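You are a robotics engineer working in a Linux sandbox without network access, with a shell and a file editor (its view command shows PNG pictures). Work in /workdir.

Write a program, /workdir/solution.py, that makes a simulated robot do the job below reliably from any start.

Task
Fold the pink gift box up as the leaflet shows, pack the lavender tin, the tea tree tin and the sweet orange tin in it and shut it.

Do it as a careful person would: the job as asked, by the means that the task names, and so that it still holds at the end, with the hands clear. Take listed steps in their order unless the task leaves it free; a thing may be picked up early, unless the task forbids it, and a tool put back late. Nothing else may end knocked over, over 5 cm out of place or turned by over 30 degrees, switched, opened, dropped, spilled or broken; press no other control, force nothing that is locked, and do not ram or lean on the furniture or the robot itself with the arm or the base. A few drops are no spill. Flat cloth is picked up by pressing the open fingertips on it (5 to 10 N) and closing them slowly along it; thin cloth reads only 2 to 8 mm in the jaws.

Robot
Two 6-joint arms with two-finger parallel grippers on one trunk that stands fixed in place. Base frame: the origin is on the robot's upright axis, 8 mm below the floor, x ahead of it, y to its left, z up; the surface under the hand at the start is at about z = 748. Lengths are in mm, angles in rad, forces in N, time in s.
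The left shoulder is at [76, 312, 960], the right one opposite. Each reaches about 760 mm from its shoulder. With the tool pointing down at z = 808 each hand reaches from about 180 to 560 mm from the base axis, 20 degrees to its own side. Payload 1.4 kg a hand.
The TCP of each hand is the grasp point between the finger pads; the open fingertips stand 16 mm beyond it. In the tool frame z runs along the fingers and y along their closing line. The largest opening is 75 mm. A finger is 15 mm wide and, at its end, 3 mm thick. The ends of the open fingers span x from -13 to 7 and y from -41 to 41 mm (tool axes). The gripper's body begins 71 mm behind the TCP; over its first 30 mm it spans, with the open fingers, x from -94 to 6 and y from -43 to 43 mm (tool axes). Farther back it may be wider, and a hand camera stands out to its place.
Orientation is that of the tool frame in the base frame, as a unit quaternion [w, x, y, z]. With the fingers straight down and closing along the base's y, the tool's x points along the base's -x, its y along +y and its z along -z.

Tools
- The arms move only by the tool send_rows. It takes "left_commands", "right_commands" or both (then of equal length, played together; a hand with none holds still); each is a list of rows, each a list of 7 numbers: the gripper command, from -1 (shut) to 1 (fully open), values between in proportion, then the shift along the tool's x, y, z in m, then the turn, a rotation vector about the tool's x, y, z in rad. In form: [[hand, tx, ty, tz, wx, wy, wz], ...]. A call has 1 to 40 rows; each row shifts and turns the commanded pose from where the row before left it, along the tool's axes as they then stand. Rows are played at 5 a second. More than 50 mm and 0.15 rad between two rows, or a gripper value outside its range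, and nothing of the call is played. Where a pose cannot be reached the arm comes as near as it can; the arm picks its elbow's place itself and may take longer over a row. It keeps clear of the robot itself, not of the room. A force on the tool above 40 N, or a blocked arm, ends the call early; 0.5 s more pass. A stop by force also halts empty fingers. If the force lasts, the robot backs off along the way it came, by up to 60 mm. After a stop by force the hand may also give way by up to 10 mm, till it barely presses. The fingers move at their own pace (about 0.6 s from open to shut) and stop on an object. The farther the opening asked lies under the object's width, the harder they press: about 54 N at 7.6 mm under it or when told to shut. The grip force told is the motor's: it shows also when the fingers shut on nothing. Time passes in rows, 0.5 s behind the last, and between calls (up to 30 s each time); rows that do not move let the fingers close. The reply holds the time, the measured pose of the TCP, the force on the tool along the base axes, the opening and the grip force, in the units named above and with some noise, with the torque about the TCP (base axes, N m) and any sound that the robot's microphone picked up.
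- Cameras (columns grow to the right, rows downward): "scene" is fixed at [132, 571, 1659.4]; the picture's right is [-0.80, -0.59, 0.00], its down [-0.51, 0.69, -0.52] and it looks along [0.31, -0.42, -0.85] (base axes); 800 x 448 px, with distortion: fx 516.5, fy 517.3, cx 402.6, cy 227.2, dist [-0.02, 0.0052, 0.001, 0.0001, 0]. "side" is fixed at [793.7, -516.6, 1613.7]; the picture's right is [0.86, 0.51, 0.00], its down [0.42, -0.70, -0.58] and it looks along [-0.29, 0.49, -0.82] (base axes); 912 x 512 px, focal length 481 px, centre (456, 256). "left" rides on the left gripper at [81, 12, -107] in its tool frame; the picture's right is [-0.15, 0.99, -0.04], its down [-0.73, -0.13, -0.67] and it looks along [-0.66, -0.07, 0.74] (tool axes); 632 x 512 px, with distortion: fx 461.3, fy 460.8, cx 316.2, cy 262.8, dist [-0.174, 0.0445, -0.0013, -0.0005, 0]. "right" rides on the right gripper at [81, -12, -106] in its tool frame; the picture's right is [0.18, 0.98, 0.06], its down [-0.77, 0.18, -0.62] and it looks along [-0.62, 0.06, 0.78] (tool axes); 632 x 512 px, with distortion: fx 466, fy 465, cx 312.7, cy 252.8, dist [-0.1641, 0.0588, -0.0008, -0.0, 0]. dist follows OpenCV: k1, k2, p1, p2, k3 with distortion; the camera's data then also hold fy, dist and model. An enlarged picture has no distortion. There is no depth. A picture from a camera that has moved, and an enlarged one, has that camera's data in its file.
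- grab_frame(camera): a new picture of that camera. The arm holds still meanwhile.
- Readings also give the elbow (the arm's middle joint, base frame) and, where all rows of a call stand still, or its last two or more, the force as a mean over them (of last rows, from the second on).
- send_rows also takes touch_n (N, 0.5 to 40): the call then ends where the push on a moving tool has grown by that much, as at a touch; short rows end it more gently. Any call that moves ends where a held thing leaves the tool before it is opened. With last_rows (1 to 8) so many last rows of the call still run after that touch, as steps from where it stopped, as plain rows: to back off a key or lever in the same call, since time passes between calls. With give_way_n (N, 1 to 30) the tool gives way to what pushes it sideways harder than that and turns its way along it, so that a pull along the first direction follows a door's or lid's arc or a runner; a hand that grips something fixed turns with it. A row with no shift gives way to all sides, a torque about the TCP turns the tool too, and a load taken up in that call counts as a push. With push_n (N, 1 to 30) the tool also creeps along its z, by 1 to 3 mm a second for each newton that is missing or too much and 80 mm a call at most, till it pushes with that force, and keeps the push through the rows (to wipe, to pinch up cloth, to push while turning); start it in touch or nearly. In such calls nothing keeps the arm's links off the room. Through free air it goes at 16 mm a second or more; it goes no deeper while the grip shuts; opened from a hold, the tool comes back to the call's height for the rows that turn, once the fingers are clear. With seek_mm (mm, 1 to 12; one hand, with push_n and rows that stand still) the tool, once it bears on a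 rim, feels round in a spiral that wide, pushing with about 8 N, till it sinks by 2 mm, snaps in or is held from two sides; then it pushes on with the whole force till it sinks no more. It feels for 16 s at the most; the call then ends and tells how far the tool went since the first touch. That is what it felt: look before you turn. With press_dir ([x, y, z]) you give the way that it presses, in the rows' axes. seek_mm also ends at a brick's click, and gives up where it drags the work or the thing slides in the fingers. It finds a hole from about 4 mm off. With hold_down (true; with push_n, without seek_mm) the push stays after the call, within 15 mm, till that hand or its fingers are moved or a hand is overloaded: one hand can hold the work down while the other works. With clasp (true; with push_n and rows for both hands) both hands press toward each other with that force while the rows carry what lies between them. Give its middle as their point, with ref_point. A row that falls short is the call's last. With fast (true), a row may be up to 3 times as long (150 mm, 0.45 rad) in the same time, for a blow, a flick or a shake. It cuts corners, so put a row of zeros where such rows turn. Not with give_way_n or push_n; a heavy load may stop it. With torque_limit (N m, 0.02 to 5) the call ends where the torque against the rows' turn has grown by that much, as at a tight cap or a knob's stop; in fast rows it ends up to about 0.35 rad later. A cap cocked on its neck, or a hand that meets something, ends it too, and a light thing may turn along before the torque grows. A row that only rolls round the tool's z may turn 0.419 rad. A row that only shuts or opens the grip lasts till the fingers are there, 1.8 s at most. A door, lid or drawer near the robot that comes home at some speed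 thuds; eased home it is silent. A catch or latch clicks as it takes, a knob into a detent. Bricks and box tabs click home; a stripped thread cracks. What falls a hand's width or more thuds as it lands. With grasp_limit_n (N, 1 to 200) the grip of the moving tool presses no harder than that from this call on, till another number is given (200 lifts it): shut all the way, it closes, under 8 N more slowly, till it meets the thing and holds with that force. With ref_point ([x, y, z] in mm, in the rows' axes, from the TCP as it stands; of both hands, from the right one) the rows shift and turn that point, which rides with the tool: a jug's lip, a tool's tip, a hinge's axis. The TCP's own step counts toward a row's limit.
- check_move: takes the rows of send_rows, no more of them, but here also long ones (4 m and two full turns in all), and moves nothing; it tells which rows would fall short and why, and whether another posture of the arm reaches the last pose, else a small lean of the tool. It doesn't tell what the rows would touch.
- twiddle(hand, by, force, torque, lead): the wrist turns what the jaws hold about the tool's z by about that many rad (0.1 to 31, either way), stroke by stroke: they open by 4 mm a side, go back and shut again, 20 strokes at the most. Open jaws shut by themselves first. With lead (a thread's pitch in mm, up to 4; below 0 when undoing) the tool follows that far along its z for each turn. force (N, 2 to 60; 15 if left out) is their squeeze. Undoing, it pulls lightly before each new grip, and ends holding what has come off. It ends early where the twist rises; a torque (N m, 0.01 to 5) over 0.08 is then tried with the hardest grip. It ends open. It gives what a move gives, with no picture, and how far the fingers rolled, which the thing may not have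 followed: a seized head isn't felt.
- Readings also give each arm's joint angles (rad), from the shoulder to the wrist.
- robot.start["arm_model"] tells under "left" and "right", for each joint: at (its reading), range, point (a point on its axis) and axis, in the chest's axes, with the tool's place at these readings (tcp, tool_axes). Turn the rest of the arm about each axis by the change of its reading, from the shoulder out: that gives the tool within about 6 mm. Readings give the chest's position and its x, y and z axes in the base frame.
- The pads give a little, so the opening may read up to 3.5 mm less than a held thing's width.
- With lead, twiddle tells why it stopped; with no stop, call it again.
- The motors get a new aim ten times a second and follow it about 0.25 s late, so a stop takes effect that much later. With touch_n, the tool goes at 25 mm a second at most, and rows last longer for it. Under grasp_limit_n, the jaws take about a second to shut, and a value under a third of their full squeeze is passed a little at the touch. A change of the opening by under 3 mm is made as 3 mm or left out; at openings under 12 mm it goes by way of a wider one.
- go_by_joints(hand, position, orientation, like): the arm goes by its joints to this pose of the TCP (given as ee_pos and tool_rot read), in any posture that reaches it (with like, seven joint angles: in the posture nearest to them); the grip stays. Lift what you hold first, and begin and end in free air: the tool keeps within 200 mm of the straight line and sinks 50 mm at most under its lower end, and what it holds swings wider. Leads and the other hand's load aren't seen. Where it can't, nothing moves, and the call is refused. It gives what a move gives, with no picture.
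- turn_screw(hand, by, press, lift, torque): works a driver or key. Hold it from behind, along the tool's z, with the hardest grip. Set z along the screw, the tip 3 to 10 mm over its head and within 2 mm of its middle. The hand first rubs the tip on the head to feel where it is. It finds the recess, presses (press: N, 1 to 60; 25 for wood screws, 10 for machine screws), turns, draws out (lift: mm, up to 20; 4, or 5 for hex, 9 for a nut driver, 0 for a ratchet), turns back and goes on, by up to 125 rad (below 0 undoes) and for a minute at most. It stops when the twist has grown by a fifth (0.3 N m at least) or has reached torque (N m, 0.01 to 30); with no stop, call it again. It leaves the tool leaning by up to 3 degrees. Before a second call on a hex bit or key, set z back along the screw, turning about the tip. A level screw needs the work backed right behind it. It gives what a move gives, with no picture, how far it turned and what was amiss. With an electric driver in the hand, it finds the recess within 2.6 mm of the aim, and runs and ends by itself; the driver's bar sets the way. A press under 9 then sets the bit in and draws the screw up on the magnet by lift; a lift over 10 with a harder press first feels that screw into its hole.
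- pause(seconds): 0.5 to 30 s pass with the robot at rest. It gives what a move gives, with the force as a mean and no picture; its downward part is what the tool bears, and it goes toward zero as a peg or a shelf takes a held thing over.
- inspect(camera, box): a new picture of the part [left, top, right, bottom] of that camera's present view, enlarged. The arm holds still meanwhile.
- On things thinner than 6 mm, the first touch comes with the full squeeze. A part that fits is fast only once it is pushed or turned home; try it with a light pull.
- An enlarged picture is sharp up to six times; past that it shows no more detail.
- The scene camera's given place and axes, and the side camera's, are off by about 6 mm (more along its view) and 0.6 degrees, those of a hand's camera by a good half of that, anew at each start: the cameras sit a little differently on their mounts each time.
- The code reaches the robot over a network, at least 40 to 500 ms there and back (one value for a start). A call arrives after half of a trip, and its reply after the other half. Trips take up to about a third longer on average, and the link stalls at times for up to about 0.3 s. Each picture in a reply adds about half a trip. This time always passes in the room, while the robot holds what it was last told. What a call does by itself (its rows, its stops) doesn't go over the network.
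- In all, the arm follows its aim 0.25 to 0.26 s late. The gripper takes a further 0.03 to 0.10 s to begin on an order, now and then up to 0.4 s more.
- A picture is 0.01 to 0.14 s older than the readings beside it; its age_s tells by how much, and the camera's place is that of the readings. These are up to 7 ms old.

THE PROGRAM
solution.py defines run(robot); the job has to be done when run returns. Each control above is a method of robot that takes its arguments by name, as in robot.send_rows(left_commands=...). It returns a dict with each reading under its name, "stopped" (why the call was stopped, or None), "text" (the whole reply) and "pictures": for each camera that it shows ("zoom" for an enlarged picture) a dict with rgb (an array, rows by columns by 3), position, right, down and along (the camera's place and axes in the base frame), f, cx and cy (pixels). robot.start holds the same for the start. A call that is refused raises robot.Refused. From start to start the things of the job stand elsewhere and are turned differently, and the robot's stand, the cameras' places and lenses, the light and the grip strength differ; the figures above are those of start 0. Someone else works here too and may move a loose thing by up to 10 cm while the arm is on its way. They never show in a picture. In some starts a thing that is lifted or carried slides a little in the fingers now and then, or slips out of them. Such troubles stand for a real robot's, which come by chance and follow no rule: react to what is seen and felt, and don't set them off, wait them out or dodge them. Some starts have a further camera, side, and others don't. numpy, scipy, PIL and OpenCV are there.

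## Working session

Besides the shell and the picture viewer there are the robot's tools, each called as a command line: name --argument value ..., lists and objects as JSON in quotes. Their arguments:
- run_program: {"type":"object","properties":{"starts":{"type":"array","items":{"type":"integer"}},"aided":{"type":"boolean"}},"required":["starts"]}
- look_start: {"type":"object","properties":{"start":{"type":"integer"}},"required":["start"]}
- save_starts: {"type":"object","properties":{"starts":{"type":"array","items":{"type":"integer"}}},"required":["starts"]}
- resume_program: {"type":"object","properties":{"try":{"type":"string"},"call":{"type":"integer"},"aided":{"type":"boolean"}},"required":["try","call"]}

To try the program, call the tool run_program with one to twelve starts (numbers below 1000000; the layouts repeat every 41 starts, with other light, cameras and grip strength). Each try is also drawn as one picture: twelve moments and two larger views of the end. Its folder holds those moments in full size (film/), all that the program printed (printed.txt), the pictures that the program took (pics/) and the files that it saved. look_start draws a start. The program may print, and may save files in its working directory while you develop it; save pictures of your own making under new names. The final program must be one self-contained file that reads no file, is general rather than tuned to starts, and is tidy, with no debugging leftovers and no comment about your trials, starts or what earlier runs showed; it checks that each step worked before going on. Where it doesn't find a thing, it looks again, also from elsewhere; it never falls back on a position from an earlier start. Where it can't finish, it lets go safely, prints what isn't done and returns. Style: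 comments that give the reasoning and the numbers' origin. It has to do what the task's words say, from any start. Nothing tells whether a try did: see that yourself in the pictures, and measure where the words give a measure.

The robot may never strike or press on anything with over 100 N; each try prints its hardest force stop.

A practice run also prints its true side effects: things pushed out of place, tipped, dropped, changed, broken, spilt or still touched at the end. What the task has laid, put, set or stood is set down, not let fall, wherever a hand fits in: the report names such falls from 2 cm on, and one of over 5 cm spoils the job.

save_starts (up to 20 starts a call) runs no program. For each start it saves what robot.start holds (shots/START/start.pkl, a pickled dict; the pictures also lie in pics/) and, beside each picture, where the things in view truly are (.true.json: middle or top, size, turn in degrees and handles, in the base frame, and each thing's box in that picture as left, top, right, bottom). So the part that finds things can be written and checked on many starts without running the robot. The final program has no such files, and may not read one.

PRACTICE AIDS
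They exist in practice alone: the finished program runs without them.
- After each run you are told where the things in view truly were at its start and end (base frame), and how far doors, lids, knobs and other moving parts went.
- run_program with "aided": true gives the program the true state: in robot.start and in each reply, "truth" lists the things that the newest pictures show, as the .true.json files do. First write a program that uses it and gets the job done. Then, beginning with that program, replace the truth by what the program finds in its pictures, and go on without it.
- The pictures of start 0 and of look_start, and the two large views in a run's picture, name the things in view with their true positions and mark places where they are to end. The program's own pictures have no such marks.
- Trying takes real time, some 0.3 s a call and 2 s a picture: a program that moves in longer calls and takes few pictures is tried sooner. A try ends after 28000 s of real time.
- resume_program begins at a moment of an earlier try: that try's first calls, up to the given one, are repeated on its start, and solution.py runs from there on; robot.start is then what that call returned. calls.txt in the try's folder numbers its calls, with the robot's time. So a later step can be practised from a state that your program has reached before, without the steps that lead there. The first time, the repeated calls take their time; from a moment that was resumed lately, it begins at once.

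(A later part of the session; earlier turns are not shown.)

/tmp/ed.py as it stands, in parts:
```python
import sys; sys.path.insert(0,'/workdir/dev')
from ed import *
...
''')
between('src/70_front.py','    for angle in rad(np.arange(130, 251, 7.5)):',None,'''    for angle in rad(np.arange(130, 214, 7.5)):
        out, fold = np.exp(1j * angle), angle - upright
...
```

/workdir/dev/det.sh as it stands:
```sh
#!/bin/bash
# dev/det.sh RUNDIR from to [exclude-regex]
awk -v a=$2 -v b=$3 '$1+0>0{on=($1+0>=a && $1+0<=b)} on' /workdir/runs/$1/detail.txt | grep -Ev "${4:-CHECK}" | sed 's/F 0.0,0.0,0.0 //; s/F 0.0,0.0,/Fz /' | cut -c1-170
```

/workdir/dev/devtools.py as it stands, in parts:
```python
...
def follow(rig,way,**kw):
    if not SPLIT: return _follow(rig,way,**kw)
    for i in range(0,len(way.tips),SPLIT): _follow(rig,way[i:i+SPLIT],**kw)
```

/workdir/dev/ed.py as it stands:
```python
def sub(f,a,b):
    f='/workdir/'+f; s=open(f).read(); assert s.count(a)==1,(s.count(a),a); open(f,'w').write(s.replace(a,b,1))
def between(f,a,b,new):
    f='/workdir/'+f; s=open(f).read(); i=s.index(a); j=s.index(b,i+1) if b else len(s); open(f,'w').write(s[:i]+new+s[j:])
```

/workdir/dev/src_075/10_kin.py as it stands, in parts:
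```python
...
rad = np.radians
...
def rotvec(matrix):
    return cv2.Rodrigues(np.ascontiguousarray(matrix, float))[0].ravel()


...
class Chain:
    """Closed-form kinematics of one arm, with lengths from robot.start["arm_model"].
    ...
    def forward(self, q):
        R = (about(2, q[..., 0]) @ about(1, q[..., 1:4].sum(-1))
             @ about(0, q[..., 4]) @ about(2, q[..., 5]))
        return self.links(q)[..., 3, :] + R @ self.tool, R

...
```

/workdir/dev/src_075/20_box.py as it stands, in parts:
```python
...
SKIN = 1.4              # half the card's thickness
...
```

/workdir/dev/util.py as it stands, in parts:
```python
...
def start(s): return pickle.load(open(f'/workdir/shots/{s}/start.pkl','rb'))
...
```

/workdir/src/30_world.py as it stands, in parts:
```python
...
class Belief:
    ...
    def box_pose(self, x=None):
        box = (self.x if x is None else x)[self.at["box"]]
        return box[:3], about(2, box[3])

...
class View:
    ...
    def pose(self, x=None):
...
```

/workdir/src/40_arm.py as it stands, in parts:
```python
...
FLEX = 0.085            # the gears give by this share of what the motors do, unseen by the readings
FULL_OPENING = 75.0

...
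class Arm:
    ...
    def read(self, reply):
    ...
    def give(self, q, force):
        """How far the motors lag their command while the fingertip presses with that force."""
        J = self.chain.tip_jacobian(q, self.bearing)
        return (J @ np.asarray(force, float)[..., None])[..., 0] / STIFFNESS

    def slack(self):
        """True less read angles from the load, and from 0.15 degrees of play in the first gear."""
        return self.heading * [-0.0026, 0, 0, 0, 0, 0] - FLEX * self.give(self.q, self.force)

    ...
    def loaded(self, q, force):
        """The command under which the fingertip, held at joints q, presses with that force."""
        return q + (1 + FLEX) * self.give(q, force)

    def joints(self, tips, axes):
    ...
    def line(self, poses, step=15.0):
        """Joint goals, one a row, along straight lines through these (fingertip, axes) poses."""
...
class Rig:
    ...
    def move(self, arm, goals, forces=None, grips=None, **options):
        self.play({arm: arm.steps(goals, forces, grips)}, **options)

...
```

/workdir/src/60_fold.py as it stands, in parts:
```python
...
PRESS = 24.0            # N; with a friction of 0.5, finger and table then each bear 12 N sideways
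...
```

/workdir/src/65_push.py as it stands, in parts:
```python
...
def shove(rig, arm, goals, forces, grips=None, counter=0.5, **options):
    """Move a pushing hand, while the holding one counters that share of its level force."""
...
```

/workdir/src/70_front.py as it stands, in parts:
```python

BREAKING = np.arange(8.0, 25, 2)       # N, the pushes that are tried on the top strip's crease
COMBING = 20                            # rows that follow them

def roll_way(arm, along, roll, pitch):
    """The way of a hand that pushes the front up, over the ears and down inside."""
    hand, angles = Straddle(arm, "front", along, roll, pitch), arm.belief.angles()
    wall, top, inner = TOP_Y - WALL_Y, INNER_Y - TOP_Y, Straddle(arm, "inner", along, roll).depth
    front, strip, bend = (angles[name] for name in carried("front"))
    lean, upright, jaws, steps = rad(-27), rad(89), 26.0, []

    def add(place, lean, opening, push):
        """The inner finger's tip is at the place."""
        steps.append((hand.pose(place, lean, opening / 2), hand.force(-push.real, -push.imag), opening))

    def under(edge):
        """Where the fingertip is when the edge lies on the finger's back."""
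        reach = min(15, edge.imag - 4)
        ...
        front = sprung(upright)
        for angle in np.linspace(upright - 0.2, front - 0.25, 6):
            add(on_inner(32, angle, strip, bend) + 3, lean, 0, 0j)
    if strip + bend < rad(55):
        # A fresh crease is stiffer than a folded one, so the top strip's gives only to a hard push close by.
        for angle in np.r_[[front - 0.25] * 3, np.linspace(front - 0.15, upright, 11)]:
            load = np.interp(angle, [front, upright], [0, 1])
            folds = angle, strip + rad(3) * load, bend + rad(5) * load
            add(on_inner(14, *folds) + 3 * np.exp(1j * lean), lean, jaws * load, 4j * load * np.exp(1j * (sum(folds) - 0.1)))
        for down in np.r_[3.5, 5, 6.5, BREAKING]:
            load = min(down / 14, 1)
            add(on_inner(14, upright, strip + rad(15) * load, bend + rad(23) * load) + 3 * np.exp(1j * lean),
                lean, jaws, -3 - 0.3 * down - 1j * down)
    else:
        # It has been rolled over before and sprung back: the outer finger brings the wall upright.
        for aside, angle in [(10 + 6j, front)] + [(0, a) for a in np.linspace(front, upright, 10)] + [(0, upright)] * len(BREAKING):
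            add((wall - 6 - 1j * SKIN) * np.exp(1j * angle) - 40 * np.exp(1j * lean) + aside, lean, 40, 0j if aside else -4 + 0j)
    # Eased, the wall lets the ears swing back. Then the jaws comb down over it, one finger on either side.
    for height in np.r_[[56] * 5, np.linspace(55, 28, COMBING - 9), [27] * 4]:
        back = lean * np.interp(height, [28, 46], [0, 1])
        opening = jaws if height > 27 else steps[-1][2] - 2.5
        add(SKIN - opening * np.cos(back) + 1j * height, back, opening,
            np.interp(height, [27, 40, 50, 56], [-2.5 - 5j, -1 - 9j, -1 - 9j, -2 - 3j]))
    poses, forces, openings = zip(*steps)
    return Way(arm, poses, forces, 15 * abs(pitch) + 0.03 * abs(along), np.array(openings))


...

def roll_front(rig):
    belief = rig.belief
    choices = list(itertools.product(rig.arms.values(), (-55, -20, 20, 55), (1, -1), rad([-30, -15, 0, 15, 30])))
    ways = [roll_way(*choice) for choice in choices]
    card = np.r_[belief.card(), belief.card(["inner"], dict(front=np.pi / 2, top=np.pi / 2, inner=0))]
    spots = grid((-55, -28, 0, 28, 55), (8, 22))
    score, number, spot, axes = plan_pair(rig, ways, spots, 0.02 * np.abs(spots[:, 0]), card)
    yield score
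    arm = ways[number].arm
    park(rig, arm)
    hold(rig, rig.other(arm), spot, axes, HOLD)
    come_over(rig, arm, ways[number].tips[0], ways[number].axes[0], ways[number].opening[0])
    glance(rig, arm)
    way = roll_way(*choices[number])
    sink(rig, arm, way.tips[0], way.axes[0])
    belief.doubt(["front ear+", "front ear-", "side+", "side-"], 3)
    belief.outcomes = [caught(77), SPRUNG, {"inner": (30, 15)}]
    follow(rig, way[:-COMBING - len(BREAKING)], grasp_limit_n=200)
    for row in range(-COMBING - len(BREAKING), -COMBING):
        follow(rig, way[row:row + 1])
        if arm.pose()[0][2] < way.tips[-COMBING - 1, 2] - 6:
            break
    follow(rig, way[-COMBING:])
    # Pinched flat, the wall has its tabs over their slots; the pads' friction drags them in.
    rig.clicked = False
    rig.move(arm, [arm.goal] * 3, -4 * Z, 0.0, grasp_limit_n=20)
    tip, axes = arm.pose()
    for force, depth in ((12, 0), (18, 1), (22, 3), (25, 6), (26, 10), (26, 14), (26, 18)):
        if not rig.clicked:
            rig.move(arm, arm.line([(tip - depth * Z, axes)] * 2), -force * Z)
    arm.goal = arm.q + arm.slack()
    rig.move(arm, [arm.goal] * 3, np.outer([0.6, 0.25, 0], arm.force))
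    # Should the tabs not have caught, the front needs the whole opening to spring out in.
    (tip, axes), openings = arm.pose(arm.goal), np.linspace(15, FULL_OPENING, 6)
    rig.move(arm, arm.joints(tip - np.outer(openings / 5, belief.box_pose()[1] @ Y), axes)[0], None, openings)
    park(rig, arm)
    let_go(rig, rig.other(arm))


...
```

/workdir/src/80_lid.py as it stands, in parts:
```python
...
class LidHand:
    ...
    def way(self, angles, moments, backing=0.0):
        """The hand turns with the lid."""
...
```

resume_program --try "078_start2" --call 550 --aided true

```text
start 2: the program ran to its end; ended at 941 s after 142 calls; force stops 0; side effects: none; picture: runs/083_start2/film.png
truly, at the start (base frame, mm): pink gift box middle [484.0, -207.0, 747.0], turned 144.0 degrees; lavender tin middle [386.0, 86.0, 759.0], turned 57.0 degrees; pink gift box inside top [483.0, -208.0, 748.0], turned 144.0 degrees; tea tree tin middle [460.0, 128.0, 759.0], turned -132.0 degrees; sweet orange tin middle [509.0, 187.0, 759.0], turned -95.0 degrees; pink gift box right back ear middle [337.0, -204.0, 747.0], turned to 0.0 degrees (shut 90.0, open 0.0); pink gift box right side middle [387.0, -135.0, 747.0], turned to 0.0 degrees (shut 90.0, open 0.0); pink gift box right lid wing middle [296.0, -278.0, 747.0], turned to 0.0 degrees (shut 90.0, open 0.0); pink gift box right front ear middle [439.0, -65.0, 747.0], turned to -0.0 degrees (shut 90.0, open 0.0); pink gift box back wall middle [434.0, -276.0, 747.0], turned to -0.0 degrees (shut 90.0, open 0.0); pink gift box lid middle [386.0, -341.0, 747.0], turned to -0.0 degrees (shut 90.0, open 0.0); pink gift box front wall middle [535.0, -138.0, 747.0], turned to -0.0 degrees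 (shut 90.0, open 0.0); pink gift box lid flap middle [341.0, -402.0, 747.0], turned to 0.0 degrees (shut 90.0, open 0.0); pink gift box wall top middle [551.0, -115.0, 747.0], turned to -0.0 degrees (shut 90.0, open 0.0); pink gift box inner wall middle [567.0, -94.0, 747.0], turned to -0.0 degrees (shut 90.0, open 0.0); tin tray middle [441.0, 146.0, 751.0], turned 125.0 degrees
truly, at the end (base frame, mm): pink gift box middle [382.0, -210.0, 747.0], turned 170.0 degrees; lavender tin middle [386.0, 86.0, 759.0], turned 57.0 degrees; pink gift box inside top [382.0, -212.0, 748.0], turned 170.0 degrees; tea tree tin middle [460.0, 128.0, 759.0], turned -132.0 degrees; sweet orange tin middle [509.0, 187.0, 759.0], turned -95.0 degrees; pink gift box inner wall middle [394.0, -142.0, 803.0], turned to 54.0 degrees (shut 90.0, open 0.0); pink gift box right back ear middle [303.0, -257.0, 771.0], turned to 86.9 degrees (shut 90.0, open 0.0); pink gift box left back ear middle [441.0, -282.0, 771.0], turned to 84.9 degrees (shut 90.0, open 0.0); pink gift box right side middle [287.0, -193.0, 771.0], turned to 89.0 degrees (shut 90.0, open 0.0); pink gift box back wall middle [367.0, -294.0, 747.0], turned to 0.0 degrees (shut 90.0, open 0.0); pink gift box wall top middle [398.0, -121.0, 789.0], turned to 45.0 degrees (shut 90.0, open 0.0); pink gift box left side middle [478.0, -226.0, 771.0], turned to 89.0 degrees (shut 90.0, open 0.0); pink gift box right front ear middle [326.0, -140.0, 771.0], turned to 87.4 degrees (shut 90.0, open 0.0); pink gift box front wall middle [395.0, -135.0, 766.0], turned to 52.7 degrees (shut 90.0, open 0.0); pink gift box left front ear middle [459.0, -162.0, 771.0], turned to 86.6 degrees (shut 90.0, open 0.0); pink gift box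 lid middle [354.0, -374.0, 747.0], turned to -0.0 degrees (shut 90.0, open 0.0)
truly, parts that move: pink gift box right back ear turns from 90 (shut) to 0 (open) degrees: 0 at the start, 0 to 87 on the way, 86.9 at the end; pink gift box right side turns from 90 (shut) to 0 (open) degrees: 0 at the start, 0 to 89 on the way, 89 at the end; pink gift box right lid wing turns from 90 (shut) to 0 (open) degrees: 0 at the start, 0 to 0.1 on the way, 0.1 at the end; pink gift box right front ear turns from 90 (shut) to 0 (open) degrees: -0 at the start, -0 to 119.1 on the way, 87.4 at the end; pink gift box back wall turns from 90 (shut) to 0 (open) degrees: -0 at the start, -0 to 0.9 on the way, 0 at the end; pink gift box lid turns from 90 (shut) to 0 (open) degrees: -0 at the start, -0 to -0 on the way, -0 at the end; pink gift box front wall turns from 90 (shut) to 0 (open) degrees: -0 at the start, -0.1 to 91.7 on the way, 52.7 at the end; pink gift box lid flap turns from 90 (shut) to 0 (open) degrees: 0 at the start, 0 to 0 on the way, 0 at the end
```

```bash
cd /workdir && dev/det.sh 083_start2 600 720 | sed 's/^\([0-9]*\) follow l [-0-9.]*,/\1 /; s/err [-0-9.]*,/e /; s/F [-0-9.]*,/F /; s/roll_front/rf/' | cut -c1-150
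```

```text
600 -59,77 e 0.2,0.9 F 2.5,-1.0 |6| front=77 top=11 inner=40 s-=84 fe+=88 fe-=88
602 -42,75 e -0.2,0.2 F 2.3,-1.4 |8| front=90 inner=39 fe+=90 fe-=91
604 -42,75 e -0.2,0.3 F 2.3,-1.4 |6| 
606 -80,78 e -1.2,-2.4 |4| front=66 top=7 inner=31 fe+=87 fe-=86
608 -111,63 e 1.6,-1.7 |4| front=47 top=5 inner=27 fe-=82
610 -117,39 e -2.0,0.0 |3| 
612 -109,45 e -3.4,-3.4 |2| 
614 -98,53 e -3.7,-2.2 F 1.1,0.1 |3| open 8.2 0.1 front=59 s-=83 fe-=84
616 -81,59 e 0.2,0.6 F 2.5,-0.6 |6| open 16.7 0.0 front=80 fe+=88 fe-=88
618 -69,58 e -2.0,1.8 F 3.4,-2.1 |5| open 25.8 0.1 front=91 top=9 inner=32 fe+=90 fe-=91
620 -67,57 e -1.7,2.5 F 5.0,-6.5 |12| open 25.8 0.0 top=14 inner=40 fe+=93 fe-=92
622 -65,57 e -1.3,2.6 F 5.4,-8.0 |14| open 25.8 0.0 top=16 inner=43 fe+=105 fe-=97
624 -64,57 e -1.6,3.8 F 6.0,-10 |14| open 25.8 0.0 top=18 inner=45 s+=86 fe+=112 fe-=100
626 -61,54 e 0.8,1.6 F 6.6,-12 |15| open 25.8 0.1 front=92 top=38 inner=46 fe+=117 fe-=102
628 -60,53 e 1.3,1.6 F 7.2,-14 |17| open 25.8 0.1 top=49 inner=44 fe+=118
630 -59,53 e 1.6,2.0 F 7.8,-16 |19| open 25.8 0.3 top=50 inner=43 fe+=119
632 -59,53 e 1.5,2.6 F 8.4,-18 |22| open 25.8 0.4 top=52 inner=41
634 -59,54 e 1.7,3.1 F 9.0,-20 |24| open 25.8 0.3 top=53 inner=40 s-=84 fe-=103
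636 -59,53 e 1.5,2.4 F 9.6,-22 |25| open 25.8 0.1 top=55 inner=39 fe+=118
638 -61,51 e 0.4,0.6 F 10,-24 |27| open 25.8 0.3 top=56 inner=38 fe+=116
640 -51,51 e -1.6,4.2 F 2.0,-3.0 |9| open 25.8 0.0 front=91 top=49 s-=85 fe+=98 fe-=95
642 -51,51 e -1.4,4.7 F 1.8,-4.0 |6| open 25.8 0.1 top=50 inner=39
644 -51,45 e -1.3,6.6 F 1.0,-9.0 |13| open 26.2 1.9 top=62 inner=50 s-=86 fe+=96
646 -50,39 e -0.2,7.6 F 1.1,-8.6 |12| open 26.2 1.6 top=67 inner=60 s+=87 s-=87 fe+=94 fe-=94
648 -48,35 e 1.2,8.3 F 2.1,-6.1 |11| open 26.5 2.4 top=74 inner=62 s+=88 s-=88 fe+=93 fe-=93
   !! 650 stopped in row 3 (left hand): the held thing left the tool; the commanded pose is now the measured one
652 -50,31 e 2.7,7.5 F 2.5,-5.0 |7| open 20.7 4.2 box=[383, -207, 747],170,t0 top=82 inner=69 s+=89 s-=89 fe+=92 fe-=92
   !! 654 stopped in row 2 (left hand): the held thing left the tool; the commanded pose is now the measured one
   !! 656 stopped in row 1 (left hand): the held thing left the tool; the commanded pose is now the measured one
658 -51,30 e 3.8,6.2 F 2.5,-5.0 |9| open 15.0 5.2 box=[383, -210, 747],170,t0 front=89 top=80 inner=86 fe+=90 fe-=90
660 rf l -18,-52,30 e 2.9,6.7 Fz -4.0 |10| open 13.9 15.9 front=90 top=78 inner=89
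662 rf l -19,-51,33 e 0.5,2.5 Fz -12 |12| open 13.6 16.0 box=[382, -210, 747],170,t0 top=77 inner=90
664 rf l -19,-52,34 e -0.4,4.3 Fz -18 |19| open 13.6 16.4 
666 rf l -17,-52,33 e -0.1,5.4 Fz -22 |25| open 13.6 16.3 inner=91
668 rf l -16,-55,28 e -2.8,3.2 Fz -25 |28| open 13.6 16.5 top=76
670 rf l -15,-53,27 e -1.5,6.6 Fz -26 |30| open 13.6 16.4 inner=92
672 rf l -15,-53,26 e -1.3,10 Fz -26 |30| open 13.6 17.4 
674 rf l -16,-53,26 e -1.1,13 Fz -26 |32| open 13.9 16.9 top=75
676 rf l -17,-52,27 e 1.4,1.2 |7| open 13.6 17.6 inner=93
678 rf l -11,-67,18 e 1.2,-7.7 |7| front=53 top=45 inner=54 fe+=87 fe-=87
684 let_go r -2.8,20,1.8 e -0.3,0.8 |2| 
evidence [256, 316, 259]
  692 940s obs[4] at 386,-211,170 e(4,-1,-5,0) front=55/53^92 top=30/45^82 inner=67/54^93 s-=88 fe+=96/87^119 fe-=96/87^103
END 692 at 386,-211,170 e(4,-1,-5,0) front=55/53 top=30/45 inner=67/54 s+=88 s-=88 fe+=96/87 fe-=96/87 be+=87 be-=86
```

```bash
cd /workdir && dev/det.sh 083_start2 560 600 | cut -c1-150; cat src/55_look.py | sed -n '/^def glance/,/^def /p;/^def observe/,/^def /p'
```

```text
560 shut r 99,21,28 err 1.4,0.5,-1.6 |2| open 2.0 54.1 box=[385, -192, 747],180,t0
562 carry r 104,20,33 err -0.8,-0.1,0.8 |2| open 2.7 17.6 box=[382, -207, 749],171,t1 s+=87
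564 carry r 97,20,33 err -0.2,0.0,0.8 |2| open 29.6 0.2 box=[382, -207, 747],170,t0
evidence [392]
  570 841s obs[4] at 386,-208,170 e(3,-1,-4,0)
570 ROLL_FRONT score 8
575 glance r -0.8,0.6,0.1
577 sink r 0.8,20,15 err 1.4,0.1,-0.4 |2| 
579 land r 2.2,20,1.2 err 2.8,0.5,-2.1 Fz -2.5 |3| 
581 land r 1.8,20,0.9 err 2.5,0.7,-2.4 Fz -5.0 |5| 
583 hold r 1.0,20,0.8 err -0.9,-0.6,-0.2 Fz -20 |24| 
586 glance l -1.1,0.5,0.3
588 sink l -13,-164,4.1 err 0.9,-1.2,-0.7 |3| 
590 follow l -13,-155,5.0 err 0.8,-1.9,0.2 F -0.0,3.0,0.0 |9| inner=27
592 follow l -14,-137,29 err 0.1,9.6,7.3 F 0.0,4.8,0.6 |5| front=5 top=12 inner=45
594 follow l -14,-127,44 err 0.1,4.2,-0.6 F 0.0,3.4,0.4 |5| front=16 inner=44
596 follow l -13,-117,54 err 0.6,-7.1,-7.0 F -0.0,2.7,0.4 |7| front=26 inner=43
598 follow l -14,-88,72 err 0.3,-2.4,-0.2 F 0.0,2.7,-0.2 |4| front=53 top=13 inner=44 s-=85 fe-=83
600 follow l -14,-59,77 err -0.0,0.2,0.9 F 0.0,2.5,-1.0 |6| front=77 top=11 inner=40 s-=84 fe+=88 fe-=88
def glance(rig, arm):
    """Look at the box from where the hand is, just before that goes down to it."""
    belief, view = rig.belief, rig.view(arm.hand)
    before = belief.snapshot()
    fit_box(view)
    found = edges_found(view, belief.x)
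    if len(found) > 40 and found.mean() < 0.45:
        belief.restore(before)
        raise Failed("the box is not as it was")


def close_up(rig, target):
def observe(rig):
    """Look the box over until its place and all its creases are known."""
    belief, postures = rig.belief, []
    for attempt in range(5):
        card = belief.card()
        target = (card.min(0) + card.max(0)) / 2
        arm = min(rig.arms.values(), key=lambda arm: np.linalg.norm(arm.chain.base - target))
        park(rig, rig.other(arm))
        views = [look_at(rig, arm, target, 350, shun=postures), close_up(rig, target)]
        postures.append(arm.goal)
        if not recognise(views):
            belief.doubt(belief.folded(), 15)
            if not any(map(find_box, views)):
                search_box(rig)
        elif attempt > 0 or max(belief.spreads().values()) < LOOSE:
            for name, spread in belief.spreads().items():
                if spread > LOOSE:          # hidden from all sides
                    belief.expect(name, belief.angles()[name], 3)
            return
    raise Failed("the box does not look as it should")


def survey(rig):
```

```bash
cd /workdir && grep -n "ROLL_FRONT" runs/076_start3/log.txt; grep "roll_front\|follow" runs/076_start3/detail.txt | awk '$1>480 && $1<700' | sed 's/err [-0-9.,]* //; s/F 0.0,0.0,/Fz /; s/box=[^ ]* [^ ]* [^ ]* *//' | cut -c1-130 | grep "top\|inner"; dev/det.sh 064_start3 515 560 | sed 's/err [-0-9.,]* //' | cut -c1-130 | tail -22
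```

```text
36:537 ROLL_FRONT score 14
38:596 ROLL_FRONT score 20
40:653 ROLL_FRONT score 20
559 follow l -11,-57,16 Fz -3.4 open 11.8 18.7 front=90 top=69 inner=106 s+=90 s-=90 fe+=90 fe-=90
561 roll_front l -11,-58,16 Fz -4.0 open 8.7 34.2 top=71 inner=110
563 roll_front l -11,-57,15 Fz -12 open 8.7 33.7 inner=109
569 roll_front l -9.6,-57,13 Fz -25 open 8.7 34.0 top=72 inner=108
571 roll_front l -8.7,-58,8.9 Fz -27 open 8.7 33.6 top=74 inner=107
573 roll_front l -9.0,-58,8.6 Fz -27 open 8.7 33.8 top=75 inner=105
575 roll_front l -11,-56,6.9 Fz 0.0 open 39.5 0.1 inner=104
616 follow l 50,-59,3.7 Fz -3.4 open 11.0 1.3 top=76 inner=103
618 roll_front l 50,-59,3.5 Fz -4.0 open 8.7 33.5 top=77 inner=104
620 roll_front l 49,-59,2.5 Fz -12 open 8.7 33.7 inner=103
624 roll_front l 50,-57,2.8 Fz -22 open 8.7 33.1 top=78
632 roll_front l 49,-58,2.1 Fz 0.0 open 39.9 0.0 top=77 inner=102
673 follow l 51,-60,3.7 Fz -3.4 open 11.0 0.3 top=78 inner=101
675 roll_front l 52,-61,3.4 Fz -4.0 open 8.7 32.9 top=79 inner=102
681 roll_front l 51,-59,2.6 Fz -22 open 8.7 32.9 inner=101
685 roll_front l 48,-59,4.4 Fz 0.0 open 39.9 0.1 inner=100awk: fatal: cannot open file `/workdir/runs/064_start3/detail.txt' for reading: No such file or directory
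```

```bash
cd /workdir
python3 - <<'EOF'
import sys; sys.path.insert(0,'/workdir/dev')
from ed import *
f='src/70_front.py'
between(f,'BREAKING = ','def roll_way','')
sub(f,"np.r_[3.5, 5, 6.5, BREAKING]","np.r_[3.5:18:1.5, [18] * 5, 14, 9]")
sub(f," + [(0, upright)] * len(BREAKING)","")
sub(f,"rad(89), 26.0","rad(89), 21.0")
sub(f,"jaws * load, 4j","jaws, 4j")
between(f,"    for height in np.r_[[56]","    poses, forces","""    for height in np.r_[[56] * 5, 54:11:-2.5]:
        back = lean * np.interp(height, [24, 44], [0, 1])
        add(SKIN - jaws * np.cos(back) + 1j * height, back, jaws,
            np.interp(height, [12, 25, 42, 50, 56], [-3 - 2j, -2 - 7j, -13j, -11j, -2 - 3j]))
    for gap in (17, 13, 10, 10, 10):
        add(SKIN - (gap + PINCH) / 2 + 15j, 0, PINCH, -2 - 1j)
""")
sub(f,"def roll_way","PINCH = 4.7             # mm; asked for this opening, the jaws press the 9 mm of doubled wall with 29 N\n\n\ndef roll_way")
between(f,"    follow(rig, way[:-COMB","    arm.goal = arm.q + arm.slack()","""    rig.clicked = False
    follow(rig, way, grasp_limit_n=200)
    # Pinched flat, the wall has its tabs over their slots, and the inner pad's friction drags them in.
    # A pull outward gives that pad the greater share.
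    (tip, axes), outward = arm.pose(), -belief.box_pose()[1] @ Y
    for force, depth in ((12, 0), (18, 1), (22, 3), (25, 6), (26, 9), (26, 12)):
        if not rig.clicked:
            shove(rig, arm, arm.line([(tip - depth * Z, axes)] * 2), force * (0.3 * outward - Z))
""")
sub(f,"""    rig.move(arm, [arm.goal] * 3, np.outer([0.6, 0.25, 0], arm.force))
    # Should""","""    shove(rig, arm, [arm.goal] * 3, np.outer([0.6, 0.25, 0], arm.force))
    # Should""")
sub(f,"tip - np.outer(openings / 5, belief.box_pose()[1] @ Y)","tip + np.outer(openings / 5, outward)")
EOF
dev/mk.sh e31
cat > dev/fr.sh <<'EOF'
#!/bin/bash
# front roll detail
/workdir/dev/det.sh $1 $2 $3 | grep "top=\|inner=\|front=\|!!\|ROLL\|PRESS\|TROUB" | grep -v "^END" | sed 's/^\([0-9]*\) follow . [-0-9.]*,/\1 /; s/err [-0-9.]*,/e /; s/F [-0-9.]*,/F /; s/roll_front/rf/; s/; the commanded.*//; s/box=\[[^]]*\],[0-9]*,t0 //' | cut -c1-150
EOF
chmod +x dev/fr.sh
```

```text
(no output)
```

resume_program --try "078_start2" --call 550 --aided true

```text
start 2: the program ran to its end; ended at 960 s after 148 calls; force stops 0; side effects: none; picture: runs/084_start2/film.png
truly, at the start (base frame, mm): pink gift box middle [484.0, -207.0, 747.0], turned 144.0 degrees; lavender tin middle [386.0, 86.0, 759.0], turned 57.0 degrees; pink gift box inside top [483.0, -208.0, 748.0], turned 144.0 degrees; tea tree tin middle [460.0, 128.0, 759.0], turned -132.0 degrees; sweet orange tin middle [509.0, 187.0, 759.0], turned -95.0 degrees; pink gift box right back ear middle [337.0, -204.0, 747.0], turned to 0.0 degrees (shut 90.0, open 0.0); pink gift box right side middle [387.0, -135.0, 747.0], turned to 0.0 degrees (shut 90.0, open 0.0); pink gift box right lid wing middle [296.0, -278.0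, 747.0], turned to 0.0 degrees (shut 90.0, open 0.0); pink gift box right front ear middle [439.0, -65.0, 747.0], turned to -0.0 degrees (shut 90.0, open 0.0); pink gift box back wall middle [434.0, -276.0, 747.0], turned to -0.0 degrees (shut 90.0, open 0.0); pink gift box lid middle [386.0, -341.0, 747.0], turned to -0.0 degrees (shut 90.0, open 0.0); pink gift box front wall middle [535.0, -138.0, 747.0], turned to -0.0 degrees (shut 90.0, open 0.0); pink gift box lid flap middle [341.0, -402.0, 747.0], turned to 0.0 degrees (shut 90.0, open 0.0); pink gift box wall top middle [551.0, -115.0, 747.0], turned to -0.0 degrees (shut 90.0, open 0.0); pink gift box inner wall middle [567.0, -94.0, 747.0], turned to -0.0 degrees (shut 90.0, open 0.0); tin tray middle [441.0, 146.0, 751.0], turned 125.0 degrees
truly, at the end (base frame, mm): pink gift box middle [402.0, -193.0, 747.0], turned 175.0 degrees; lavender tin middle [386.0, 86.0, 759.0], turned 57.0 degrees; pink gift box inside top [402.0, -194.0, 748.0], turned 175.0 degrees; tea tree tin middle [460.0, 128.0, 759.0], turned -132.0 degrees; sweet orange tin middle [509.0, 187.0, 759.0], turned -95.0 degrees; pink gift box right back ear middle [327.0, -246.0, 771.0], turned to 86.9 degrees (shut 90.0, open 0.0); pink gift box left back ear middle [466.0, -259.0, 771.0], turned to 84.9 degrees (shut 90.0, open 0.0); pink gift box back wall middle [394.0, -278.0, 747.0], turned to -0.0 degrees (shut 90.0, open 0.0); pink gift box wall top middle [407.0, -134.0, 796.0], turned to 70.4 degrees (shut 90.0, open 0.0); pink gift box lid middle [387.0, -358.0, 747.0], turned to 0.0 degrees (shut 90.0, open 0.0); pink gift box right side middle [306.0, -184.0, 771.0], turned to 90.2 degrees (shut 90.0, open 0.0); pink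 gift box left side middle [498.0, -201.0, 771.0], turned to 90.1 degrees (shut 90.0, open 0.0); pink gift box inner wall middle [406.0, -139.0, 774.0], turned to 105.1 degrees (shut 90.0, open 0.0); pink gift box front wall middle [407.0, -131.0, 771.0], turned to 89.5 degrees (shut 90.0, open 0.0); pink gift box right lid wing middle [278.0, -351.0, 747.0], turned to 0.1 degrees (shut 90.0, open 0.0); pink gift box right front ear middle [340.0, -129.0, 771.0], turned to 89.6 degrees (shut 90.0, open 0.0)
truly, parts that move: pink gift box right back ear turns from 90 (shut) to 0 (open) degrees: 0 at the start, 0 to 87 on the way, 86.9 at the end; pink gift box right side turns from 90 (shut) to 0 (open) degrees: 0 at the start, 0 to 90.2 on the way, 90.2 at the end; pink gift box right lid wing turns from 90 (shut) to 0 (open) degrees: 0 at the start, 0 to 0.1 on the way, 0.1 at the end; pink gift box right front ear turns from 90 (shut) to 0 (open) degrees: -0 at the start, -0 to 118.3 on the way, 89.6 at the end; pink gift box back wall turns from 90 (shut) to 0 (open) degrees: -0 at the start, -0.2 to 0.3 on the way, -0 at the end; pink gift box lid turns from 90 (shut) to 0 (open) degrees: -0 at the start, -0 to 0.1 on the way, 0 at the end; pink gift box front wall turns from 90 (shut) to 0 (open) degrees: -0 at the start, -0 to 91.6 on the way, 89.5 at the end; pink gift box lid flap turns from 90 (shut) to 0 (open) degrees: 0 at the start, 0 to 0 on the way, 0 at the end
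trouble: stopped in row 2 (left hand): the arm was blocked; the commanded pose is now the measured one
```

```bash
cd /workdir && dev/fr.sh 084_start2 616 760
```

```text
616 -68,58 e -2.5,0.7 F 3.4,-2.1 |12| open 20.7 0.0 front=91 top=9 inner=32 fe+=90 fe-=91
618 -65,58 e -1.9,1.7 F 5.0,-6.5 |12| open 20.7 0.1 top=14 inner=40 fe+=94 fe-=92
620 -62,58 e -1.5,3.7 F 6.3,-11 |17| open 20.7 0.0 front=92 top=22 inner=44 fe+=116 fe-=102
622 -58,54 e 0.9,1.6 F 7.7,-16 |20| open 21.1 0.0 top=50 inner=42 fe+=117
624 -58,54 e 1.2,2.2 F 8.4,-18 |21| open 21.1 0.1 top=52 inner=40 s+=86 s-=84 fe+=118 fe-=103
626 -57,54 e 1.3,2.1 F 8.4,-18 |22| open 21.1 0.1 top=54
628 -54,51 e -1.5,2.8 F 2.0,-3.0 |11| open 21.1 0.1 front=91 top=51 inner=39 fe+=108 fe-=100
632 -53,50 e -1.2,6.8 F 0.5,-9.0 |14| open 21.4 2.6 top=57 inner=45 s+=87 fe+=101 fe-=96
634 -53,47 e -1.4,11 Fz -12 |17| open 21.4 2.1 top=64 inner=52 s-=86 fe+=96 fe-=95
636 -52,22 e -0.5,-8.6 F 0.6,-11 |8| open 20.1 47.2 front=89 top=97 inner=62 s+=90 s-=90 fe+=90 fe-=90
638 -53,22 e -0.4,-2.8 F 1.5,-8.4 |13| open 19.4 43.1 top=96 inner=63
640 -53,21 e -0.2,3.4 F 2.3,-5.7 |15| open 19.0 41.9 top=94 inner=65
642 -53,21 e -0.7,10 F 2.8,-2.8 |11| open 19.0 41.5 top=93 inner=66
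644 -52,21 e 4.3,9.4 F 2.0,-1.0 |4| open 18.0 53.5 top=89 inner=73
646 -52,21 e 5.9,9.4 F 2.0,-1.0 |3| open 17.3 54.0 top=87 inner=76
648 rf l -12,-53,24 e -1.1,3.4 F -3.6,-12 |12| open 16.3 54.5 top=84 inner=81
650 rf l -12,-54,25 e -1.6,4.9 F -5.4,-18 |17| open 15.6 54.1 top=82 inner=84
652 rf l -12,-54,25 e -2.5,7.1 F -6.6,-22 |25| open 15.6 53.5 top=81 inner=86
654 rf l -11,-56,20 e -3.8,5.1 F -7.5,-25 |32| open 15.0 54.1 top=80 inner=88
   !! 656 stopped in row 2 (left hand): the arm was blocked
656 rf l -13,-53,21 e 1.0,-0.0 |4| open 11.2 38.6 front=90 top=70 inner=104
TROUBLE stopped in row 2 (left hand): the arm was blocked
658 withdraw l -12,-53,20 e -0.2,-0.7 |6| open 10.2 33.6 inner=106
660 withdraw l -9.4,-57,15 e -3.8,-5.8 |2| open 30.3 0.1 inner=107
662 rise l 3.9,-70,99 e -5.9,-14 |8| open 30.3 0.0 inner=106
  676 933s obs[6] at 404,-193,175 e(2,0,-5,0) front=89 top=77/70^97 inner=103/106 s+=90 s-=90 fe+=90^118 fe-=90^103
677 PRESS_FRONT score 22
688 hold r -51,-58,52 e -1.2,0.2 Fz -14 |17| top=71 inner=105
694 rise r -52,-55,113 e 0.9,-0.5 |2| top=70
  698 960s obs[4] at 405,-194,175 e(3,-1,-5,0) top=90/70 inner=90/105
```

```bash
cd /workdir
grep -l "blocked" runs/0[78]*/log.txt; cat > /tmp/b.py <<'EOF'
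import sys,pickle,glob,numpy as np
src=''.join(open(f).read() for f in sorted(glob.glob('/workdir/src/*.py'))); exec(src)
np.set_printoptions(precision=2,suppress=True,linewidth=200)
rows=[]
for r in sorted(glob.glob('/workdir/runs/0[78]*/moves.pkl')):
    M=pickle.load(open(r,'rb'))
    if not M or len(M[0])!=8: continue
    st=pickle.load(open('/workdir/shots/0/start.pkl','rb')); ch={h:Chain(st,h) for h in('left','right')}
    for n,who,h,goal,q,hd,F,cmd in M:
        (p,p2),(R,R2)=ch[h].forward(np.array([q,cmd]))
        rows.append((np.linalg.norm(p-p2),np.linalg.norm(rotvec(R.T@R2)),np.abs(cmd-q),r[14:24],n,who))
for key in (lambda r:r[0],lambda r:r[1],lambda r:r[2].max(),lambda r:r[2][:3].max()):
    for r in sorted(rows,key=key)[-4:]: print(f'{r[0]:.0f} {r[1]:.2f}',*r[2:])
    print()
for r in rows:
    if r[3]=='084_start2' and r[4]==654: print(r)
EOF
python3 /tmp/b.py
```

```text
runs/078_start4/log.txt
runs/084_start2/log.txt
181 0.46 [0.   0.23 0.08 0.15 0.07 0.01] 078_start9 736 roll_front
183 0.46 [0.   0.23 0.08 0.14 0.07 0.01] 078_start9 738 roll_front
188 0.58 [0.03 0.2  0.15 0.22 0.02 0.03] 084_start2 654 roll_front
395 0.30 [0.95 0.86 0.72 0.01 0.02 0.7 ] 078_start4 796 swing_to

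166 0.55 [0.01 0.11 0.1  0.33 0.15 0.07] 078_start2 186 pry
165 0.57 [0.01 0.11 0.09 0.37 0.12 0.08] 076_start3 838 pry
188 0.58 [0.03 0.2  0.15 0.22 0.02 0.03] 084_start2 654 roll_front
178 0.61 [0.02 0.11 0.1  0.39 0.11 0.09] 076_start3 803 pry

122 0.46 [0.01 0.05 0.02 0.47 0.05 0.09] 076_start3 732 pry
139 0.51 [0.02 0.08 0.02 0.52 0.1  0.11] 076_start3 186 pry
139 0.51 [0.02 0.08 0.02 0.52 0.1  0.11] 076_start3 187 withdraw
395 0.30 [0.95 0.86 0.72 0.01 0.02 0.7 ] 078_start4 796 swing_to

177 0.45 [0.   0.22 0.11 0.11 0.09 0.  ] 083_start2 674 roll_front
181 0.46 [0.   0.23 0.08 0.15 0.07 0.01] 078_start9 736 roll_front
183 0.46 [0.   0.23 0.08 0.14 0.07 0.01] 078_start9 738 roll_front
395 0.30 [0.95 0.86 0.72 0.01 0.02 0.7 ] 078_start4 796 swing_to

(np.float64(187.99509153254522), np.float64(0.5757885399853147), array([0.03, 0.2 , 0.15, 0.22, 0.02, 0.03]), '084_start2', 654, 'roll_front')
(np.float64(85.76073686014448), np.float64(0.33643208400104524), array([0.  , 0.09, 0.04, 0.08, 0.28, 0.06]), '084_start2', 654, 'roll_front')
```

```bash
cd /workdir
python3 - <<'EOF'
import sys; sys.path.insert(0,'/workdir/dev')
from ed import *
f='src/70_front.py'
between(f,"    for height in np.r_[[56]","    poses, forces","""    for height in np.r_[[56] * 5, 54:20:-2.5]:
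        back = lean * np.interp(height, [24, 44], [0, 1])
        add(SKIN - jaws * np.cos(back) + 1j * height, back, jaws,
            np.interp(height, [20, 30, 42, 50, 56], [-3 - 4j, -1 - 11j, -13j, -11j, -2 - 3j]))
    # The tabs now stand on the floor, and only a pinch close to them can slide them over it.
    for height, opening in ((20, 25), (16, 29), (12, 29), (9, 29), (9, 29), (9, 29), (9, 24), (9, 19), (9, 14), (9, PINCH), (9, PINCH), (9, PINCH)):
        add(SKIN - (opening + max(opening, 9)) / 2 + 1j * height, 0, opening, -2 - 3j * (opening > 24))
""")
sub(f,"((12, 0), (18, 1), (22, 3), (25, 6), (26, 9), (26, 12))","((12, 0), (18, 0), (22, 1), (25, 2), (27, 3), (29, 4))")
sub(f,"0.3 * outward","0.2 * outward")
f='src/40_arm.py'
sub(f,'''        return q + (1 + FLEX) * self.give(q, force)
''','''        give = (1 + FLEX) * self.give(q, force)
        lag = np.linalg.norm(self.chain.forward(q + give)[0] - self.chain.forward(q)[0], axis=-1, keepdims=True)
        return q + give * MOST_LAG / np.maximum(lag, MOST_LAG)
''')
sub(f,"FULL_OPENING = 75.0","MOST_LAG = 178.0        # mm; a tool that lags its command by about 200 counts as blocked\nFULL_OPENING = 75.0")
EOF
dev/mk.sh e31
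```

```text
(no output)
```

resume_program --try "078_start2" --call 550 --aided true

```text
start 2: the program ran to its end; ended at 1006 s after 177 calls; force stops 0; side effects: none; picture: runs/085_start2/film.png
truly, at the start (base frame, mm): pink gift box middle [484.0, -207.0, 747.0], turned 144.0 degrees; lavender tin middle [386.0, 86.0, 759.0], turned 57.0 degrees; pink gift box inside top [483.0, -208.0, 748.0], turned 144.0 degrees; tea tree tin middle [460.0, 128.0, 759.0], turned -132.0 degrees; sweet orange tin middle [509.0, 187.0, 759.0], turned -95.0 degrees; pink gift box right back ear middle [337.0, -204.0, 747.0], turned to 0.0 degrees (shut 90.0, open 0.0); pink gift box right side middle [387.0, -135.0, 747.0], turned to 0.0 degrees (shut 90.0, open 0.0); pink gift box right lid wing middle [296.0, -278.0, 747.0], turned to 0.0 degrees (shut 90.0, open 0.0); pink gift box right front ear middle [439.0, -65.0, 747.0], turned to -0.0 degrees (shut 90.0, open 0.0); pink gift box back wall middle [434.0, -276.0, 747.0], turned to -0.0 degrees (shut 90.0, open 0.0); pink gift box lid middle [386.0, -341.0, 747.0], turned to -0.0 degrees (shut 90.0, open 0.0); pink gift box front wall middle [535.0, -138.0, 747.0], turned to -0.0 degrees (shut 90.0, open 0.0); pink gift box lid flap middle [341.0, -402.0, 747.0], turned to 0.0 degrees (shut 90.0, open 0.0); pink gift box wall top middle [551.0, -115.0, 747.0], turned to -0.0 degrees (shut 90.0, open 0.0); pink gift box inner wall middle [567.0, -94.0, 747.0], turned to -0.0 degrees (shut 90.0, open 0.0); tin tray middle [441.0, 146.0, 751.0], turned 125.0 degrees
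truly, at the end (base frame, mm): pink gift box middle [381.0, -142.0, 747.0], turned 178.0 degrees; lavender tin middle [386.0, 86.0, 759.0], turned 57.0 degrees; pink gift box inside top [380.0, -143.0, 748.0], turned 178.0 degrees; tea tree tin middle [460.0, 128.0, 759.0], turned -132.0 degrees; sweet orange tin middle [509.0, 187.0, 759.0], turned -95.0 degrees; pink gift box right back ear middle [309.0, -199.0, 771.0], turned to 86.8 degrees (shut 90.0, open 0.0); pink gift box right side middle [284.0, -138.0, 771.0], turned to 90.4 degrees (shut 90.0, open 0.0); pink gift box right front ear middle [316.0, -80.0, 771.0], turned to 87.7 degrees (shut 90.0, open 0.0); pink gift box inner wall middle [383.0, -75.0, 797.0], turned to 64.7 degrees (shut 90.0, open 0.0); pink gift box back wall middle [377.0, -227.0, 747.0], turned to 0.2 degrees (shut 90.0, open 0.0); pink gift box right lid wing middle [265.0, -306.0, 747.0], turned to 0.1 degrees (shut 90.0, open 0.0); pink gift box left back ear middle [448.0, -205.0, 771.0], turned to 84.7 degrees (shut 90.0, open 0.0); pink gift box wall top middle [384.0, -52.0, 788.0], turned to 50.7 degrees (shut 90.0, open 0.0); pink gift box lid middle [374.0, -308.0, 747.0], turned to -0.3 degrees (shut 90.0, open 0.0); pink gift box front wall middle [383.0, -65.0, 766.0], turned to 52.6 degrees (shut 90.0, open 0.0); pink gift box left side middle [477.0, -145.0, 771.0], turned to 90.4 degrees (shut 90.0, open 0.0)
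truly, parts that move: pink gift box right back ear turns from 90 (shut) to 0 (open) degrees: 0 at the start, 0 to 87 on the way, 86.8 at the end; pink gift box right side turns from 90 (shut) to 0 (open) degrees: 0 at the start, 0 to 90.4 on the way, 90.4 at the end; pink gift box right lid wing turns from 90 (shut) to 0 (open) degrees: 0 at the start, 0 to 0.1 on the way, 0.1 at the end; pink gift box right front ear turns from 90 (shut) to 0 (open) degrees: -0 at the start, -0 to 118.6 on the way, 87.7 at the end; pink gift box back wall turns from 90 (shut) to 0 (open) degrees: -0 at the start, -0.5 to 0.2 on the way, 0.2 at the end; pink gift box lid turns from 90 (shut) to 0 (open) degrees: -0 at the start, -0.3 to 0.2 on the way, -0.3 at the end; pink gift box front wall turns from 90 (shut) to 0 (open) degrees: -0 at the start, -0 to 91.6 on the way, 52.6 at the end; pink gift box lid flap turns from 90 (shut) to 0 (open) degrees: 0 at the start, 0 to 0 on the way, 0 at the end
```

```bash
cd /workdir && dev/fr.sh 085_start2 626 760
```

```text
626 -58,55 e 0.8,2.4 F 8.4,-18 |20| open 21.1 0.6 top=53 inner=40 fe+=118
628 -54,52 e -2.4,3.6 F 2.0,-3.0 |6| open 20.7 0.0 front=91 top=50 inner=38 fe+=108 fe-=100
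630 -54,52 e -2.4,3.6 F 2.0,-3.0 |9| open 20.7 0.0 top=49 fe+=106 fe-=99
632 -54,51 e -1.9,6.8 F 0.5,-9.0 |14| open 21.4 1.6 top=57 inner=45 fe+=100 fe-=96
634 -54,50 e -2.1,14 Fz -12 |18| open 21.4 2.2 top=58 inner=50 s+=87 s-=85
636 -52,22 e -0.5,-8.3 F 0.5,-12 |12| open 20.4 47.6 front=89 top=97 inner=62 s+=90 s-=90 fe+=90 fe-=90
640 -52,22 e 0.4,3.6 F 2.7,-5.0 |10| open 19.0 41.6 top=96 inner=64
642 -47,13 e 1.1,4.6 F 2.0,-3.0 |5| open 29.2 2.5 front=90 inner=56
644 -47,11 e 1.1,5.1 F 2.0,-3.0 |5| open 29.2 2.0 top=97 inner=57
646 -51,11 e 4.6,5.3 F 2.0,0.0 |5| open 15.6 19.1 top=73 inner=97
648 -55,10 e 3.8,5.0 F 2.0,0.0 |5| open 8.5 32.4 top=69 inner=111
656 rf l 25,-59,13 e -4.2,4.1 F -5.0,-25 |25| open 8.5 33.6 top=70 inner=110
660 rf l 25,-58,12 e -3.8,5.0 F -5.8,-29 |28| open 8.8 32.6 top=71 inner=109
662 rf l 26,-58,10 e 0.0,-1.5 |2| open 8.8 33.1 top=72
664 rf l 26,-72,7.4 e 1.3,-4.2 |5| top=70
666 rise l 25,-71,108 e 2.0,-5.6 |3| inner=108
  676 934s obs[4] at 405,-239,163 e(4,-1,-4,0) front=89 top=77/70^97 inner=103/108 s-=90 fe+=90^119 fe-=90^103
686 shut r 21,-57,28 e 1.4,-2.0 |3| open 9.2 17.6 top=69 inner=109
688 carry r 87,-144,31 e -0.5,-0.7 |4| open 8.8 16.5 box=[381, -134, 750],177,t1 top=70 inner=110
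690 carry r 22,-58,31 e 0.4,-0.7 |3| open 29.9 0.5 front=86 top=65 inner=78 fe+=89 fe-=89
692 rise r 22,-58,113 e 0.3,-0.2 |2| open 29.9 0.0 front=53 top=55 inner=64 fe+=88 fe-=87
  696 961s obs[4] at 383,-142,178 e(2,0,-4,0) front=89/53 top=77/55 inner=103/64
696 PRESS_FRONT score 22
705 land l -0.9,-56,49 e -0.3,-1.4 Fz -2.5 |6| front=52 top=56 inner=66 fe-=88
709 hold l -1.9,-56,52 e 0.3,2.0 Fz -14 |18| top=55 inner=67
711 press_front l -0.3,-56,51 e -0.3,0.7 Fz -24 |26| front=54 top=51 inner=71 fe+=93 fe-=92
715 rise l 11,-66,113 e 1.0,-0.9 |6| front=53 inner=65 fe+=88 fe-=88
  727 1006s obs[12] at 384,-142,178 e(3,0,-4,0) front=56/53 top=30/51 inner=83/65 s+=90
```

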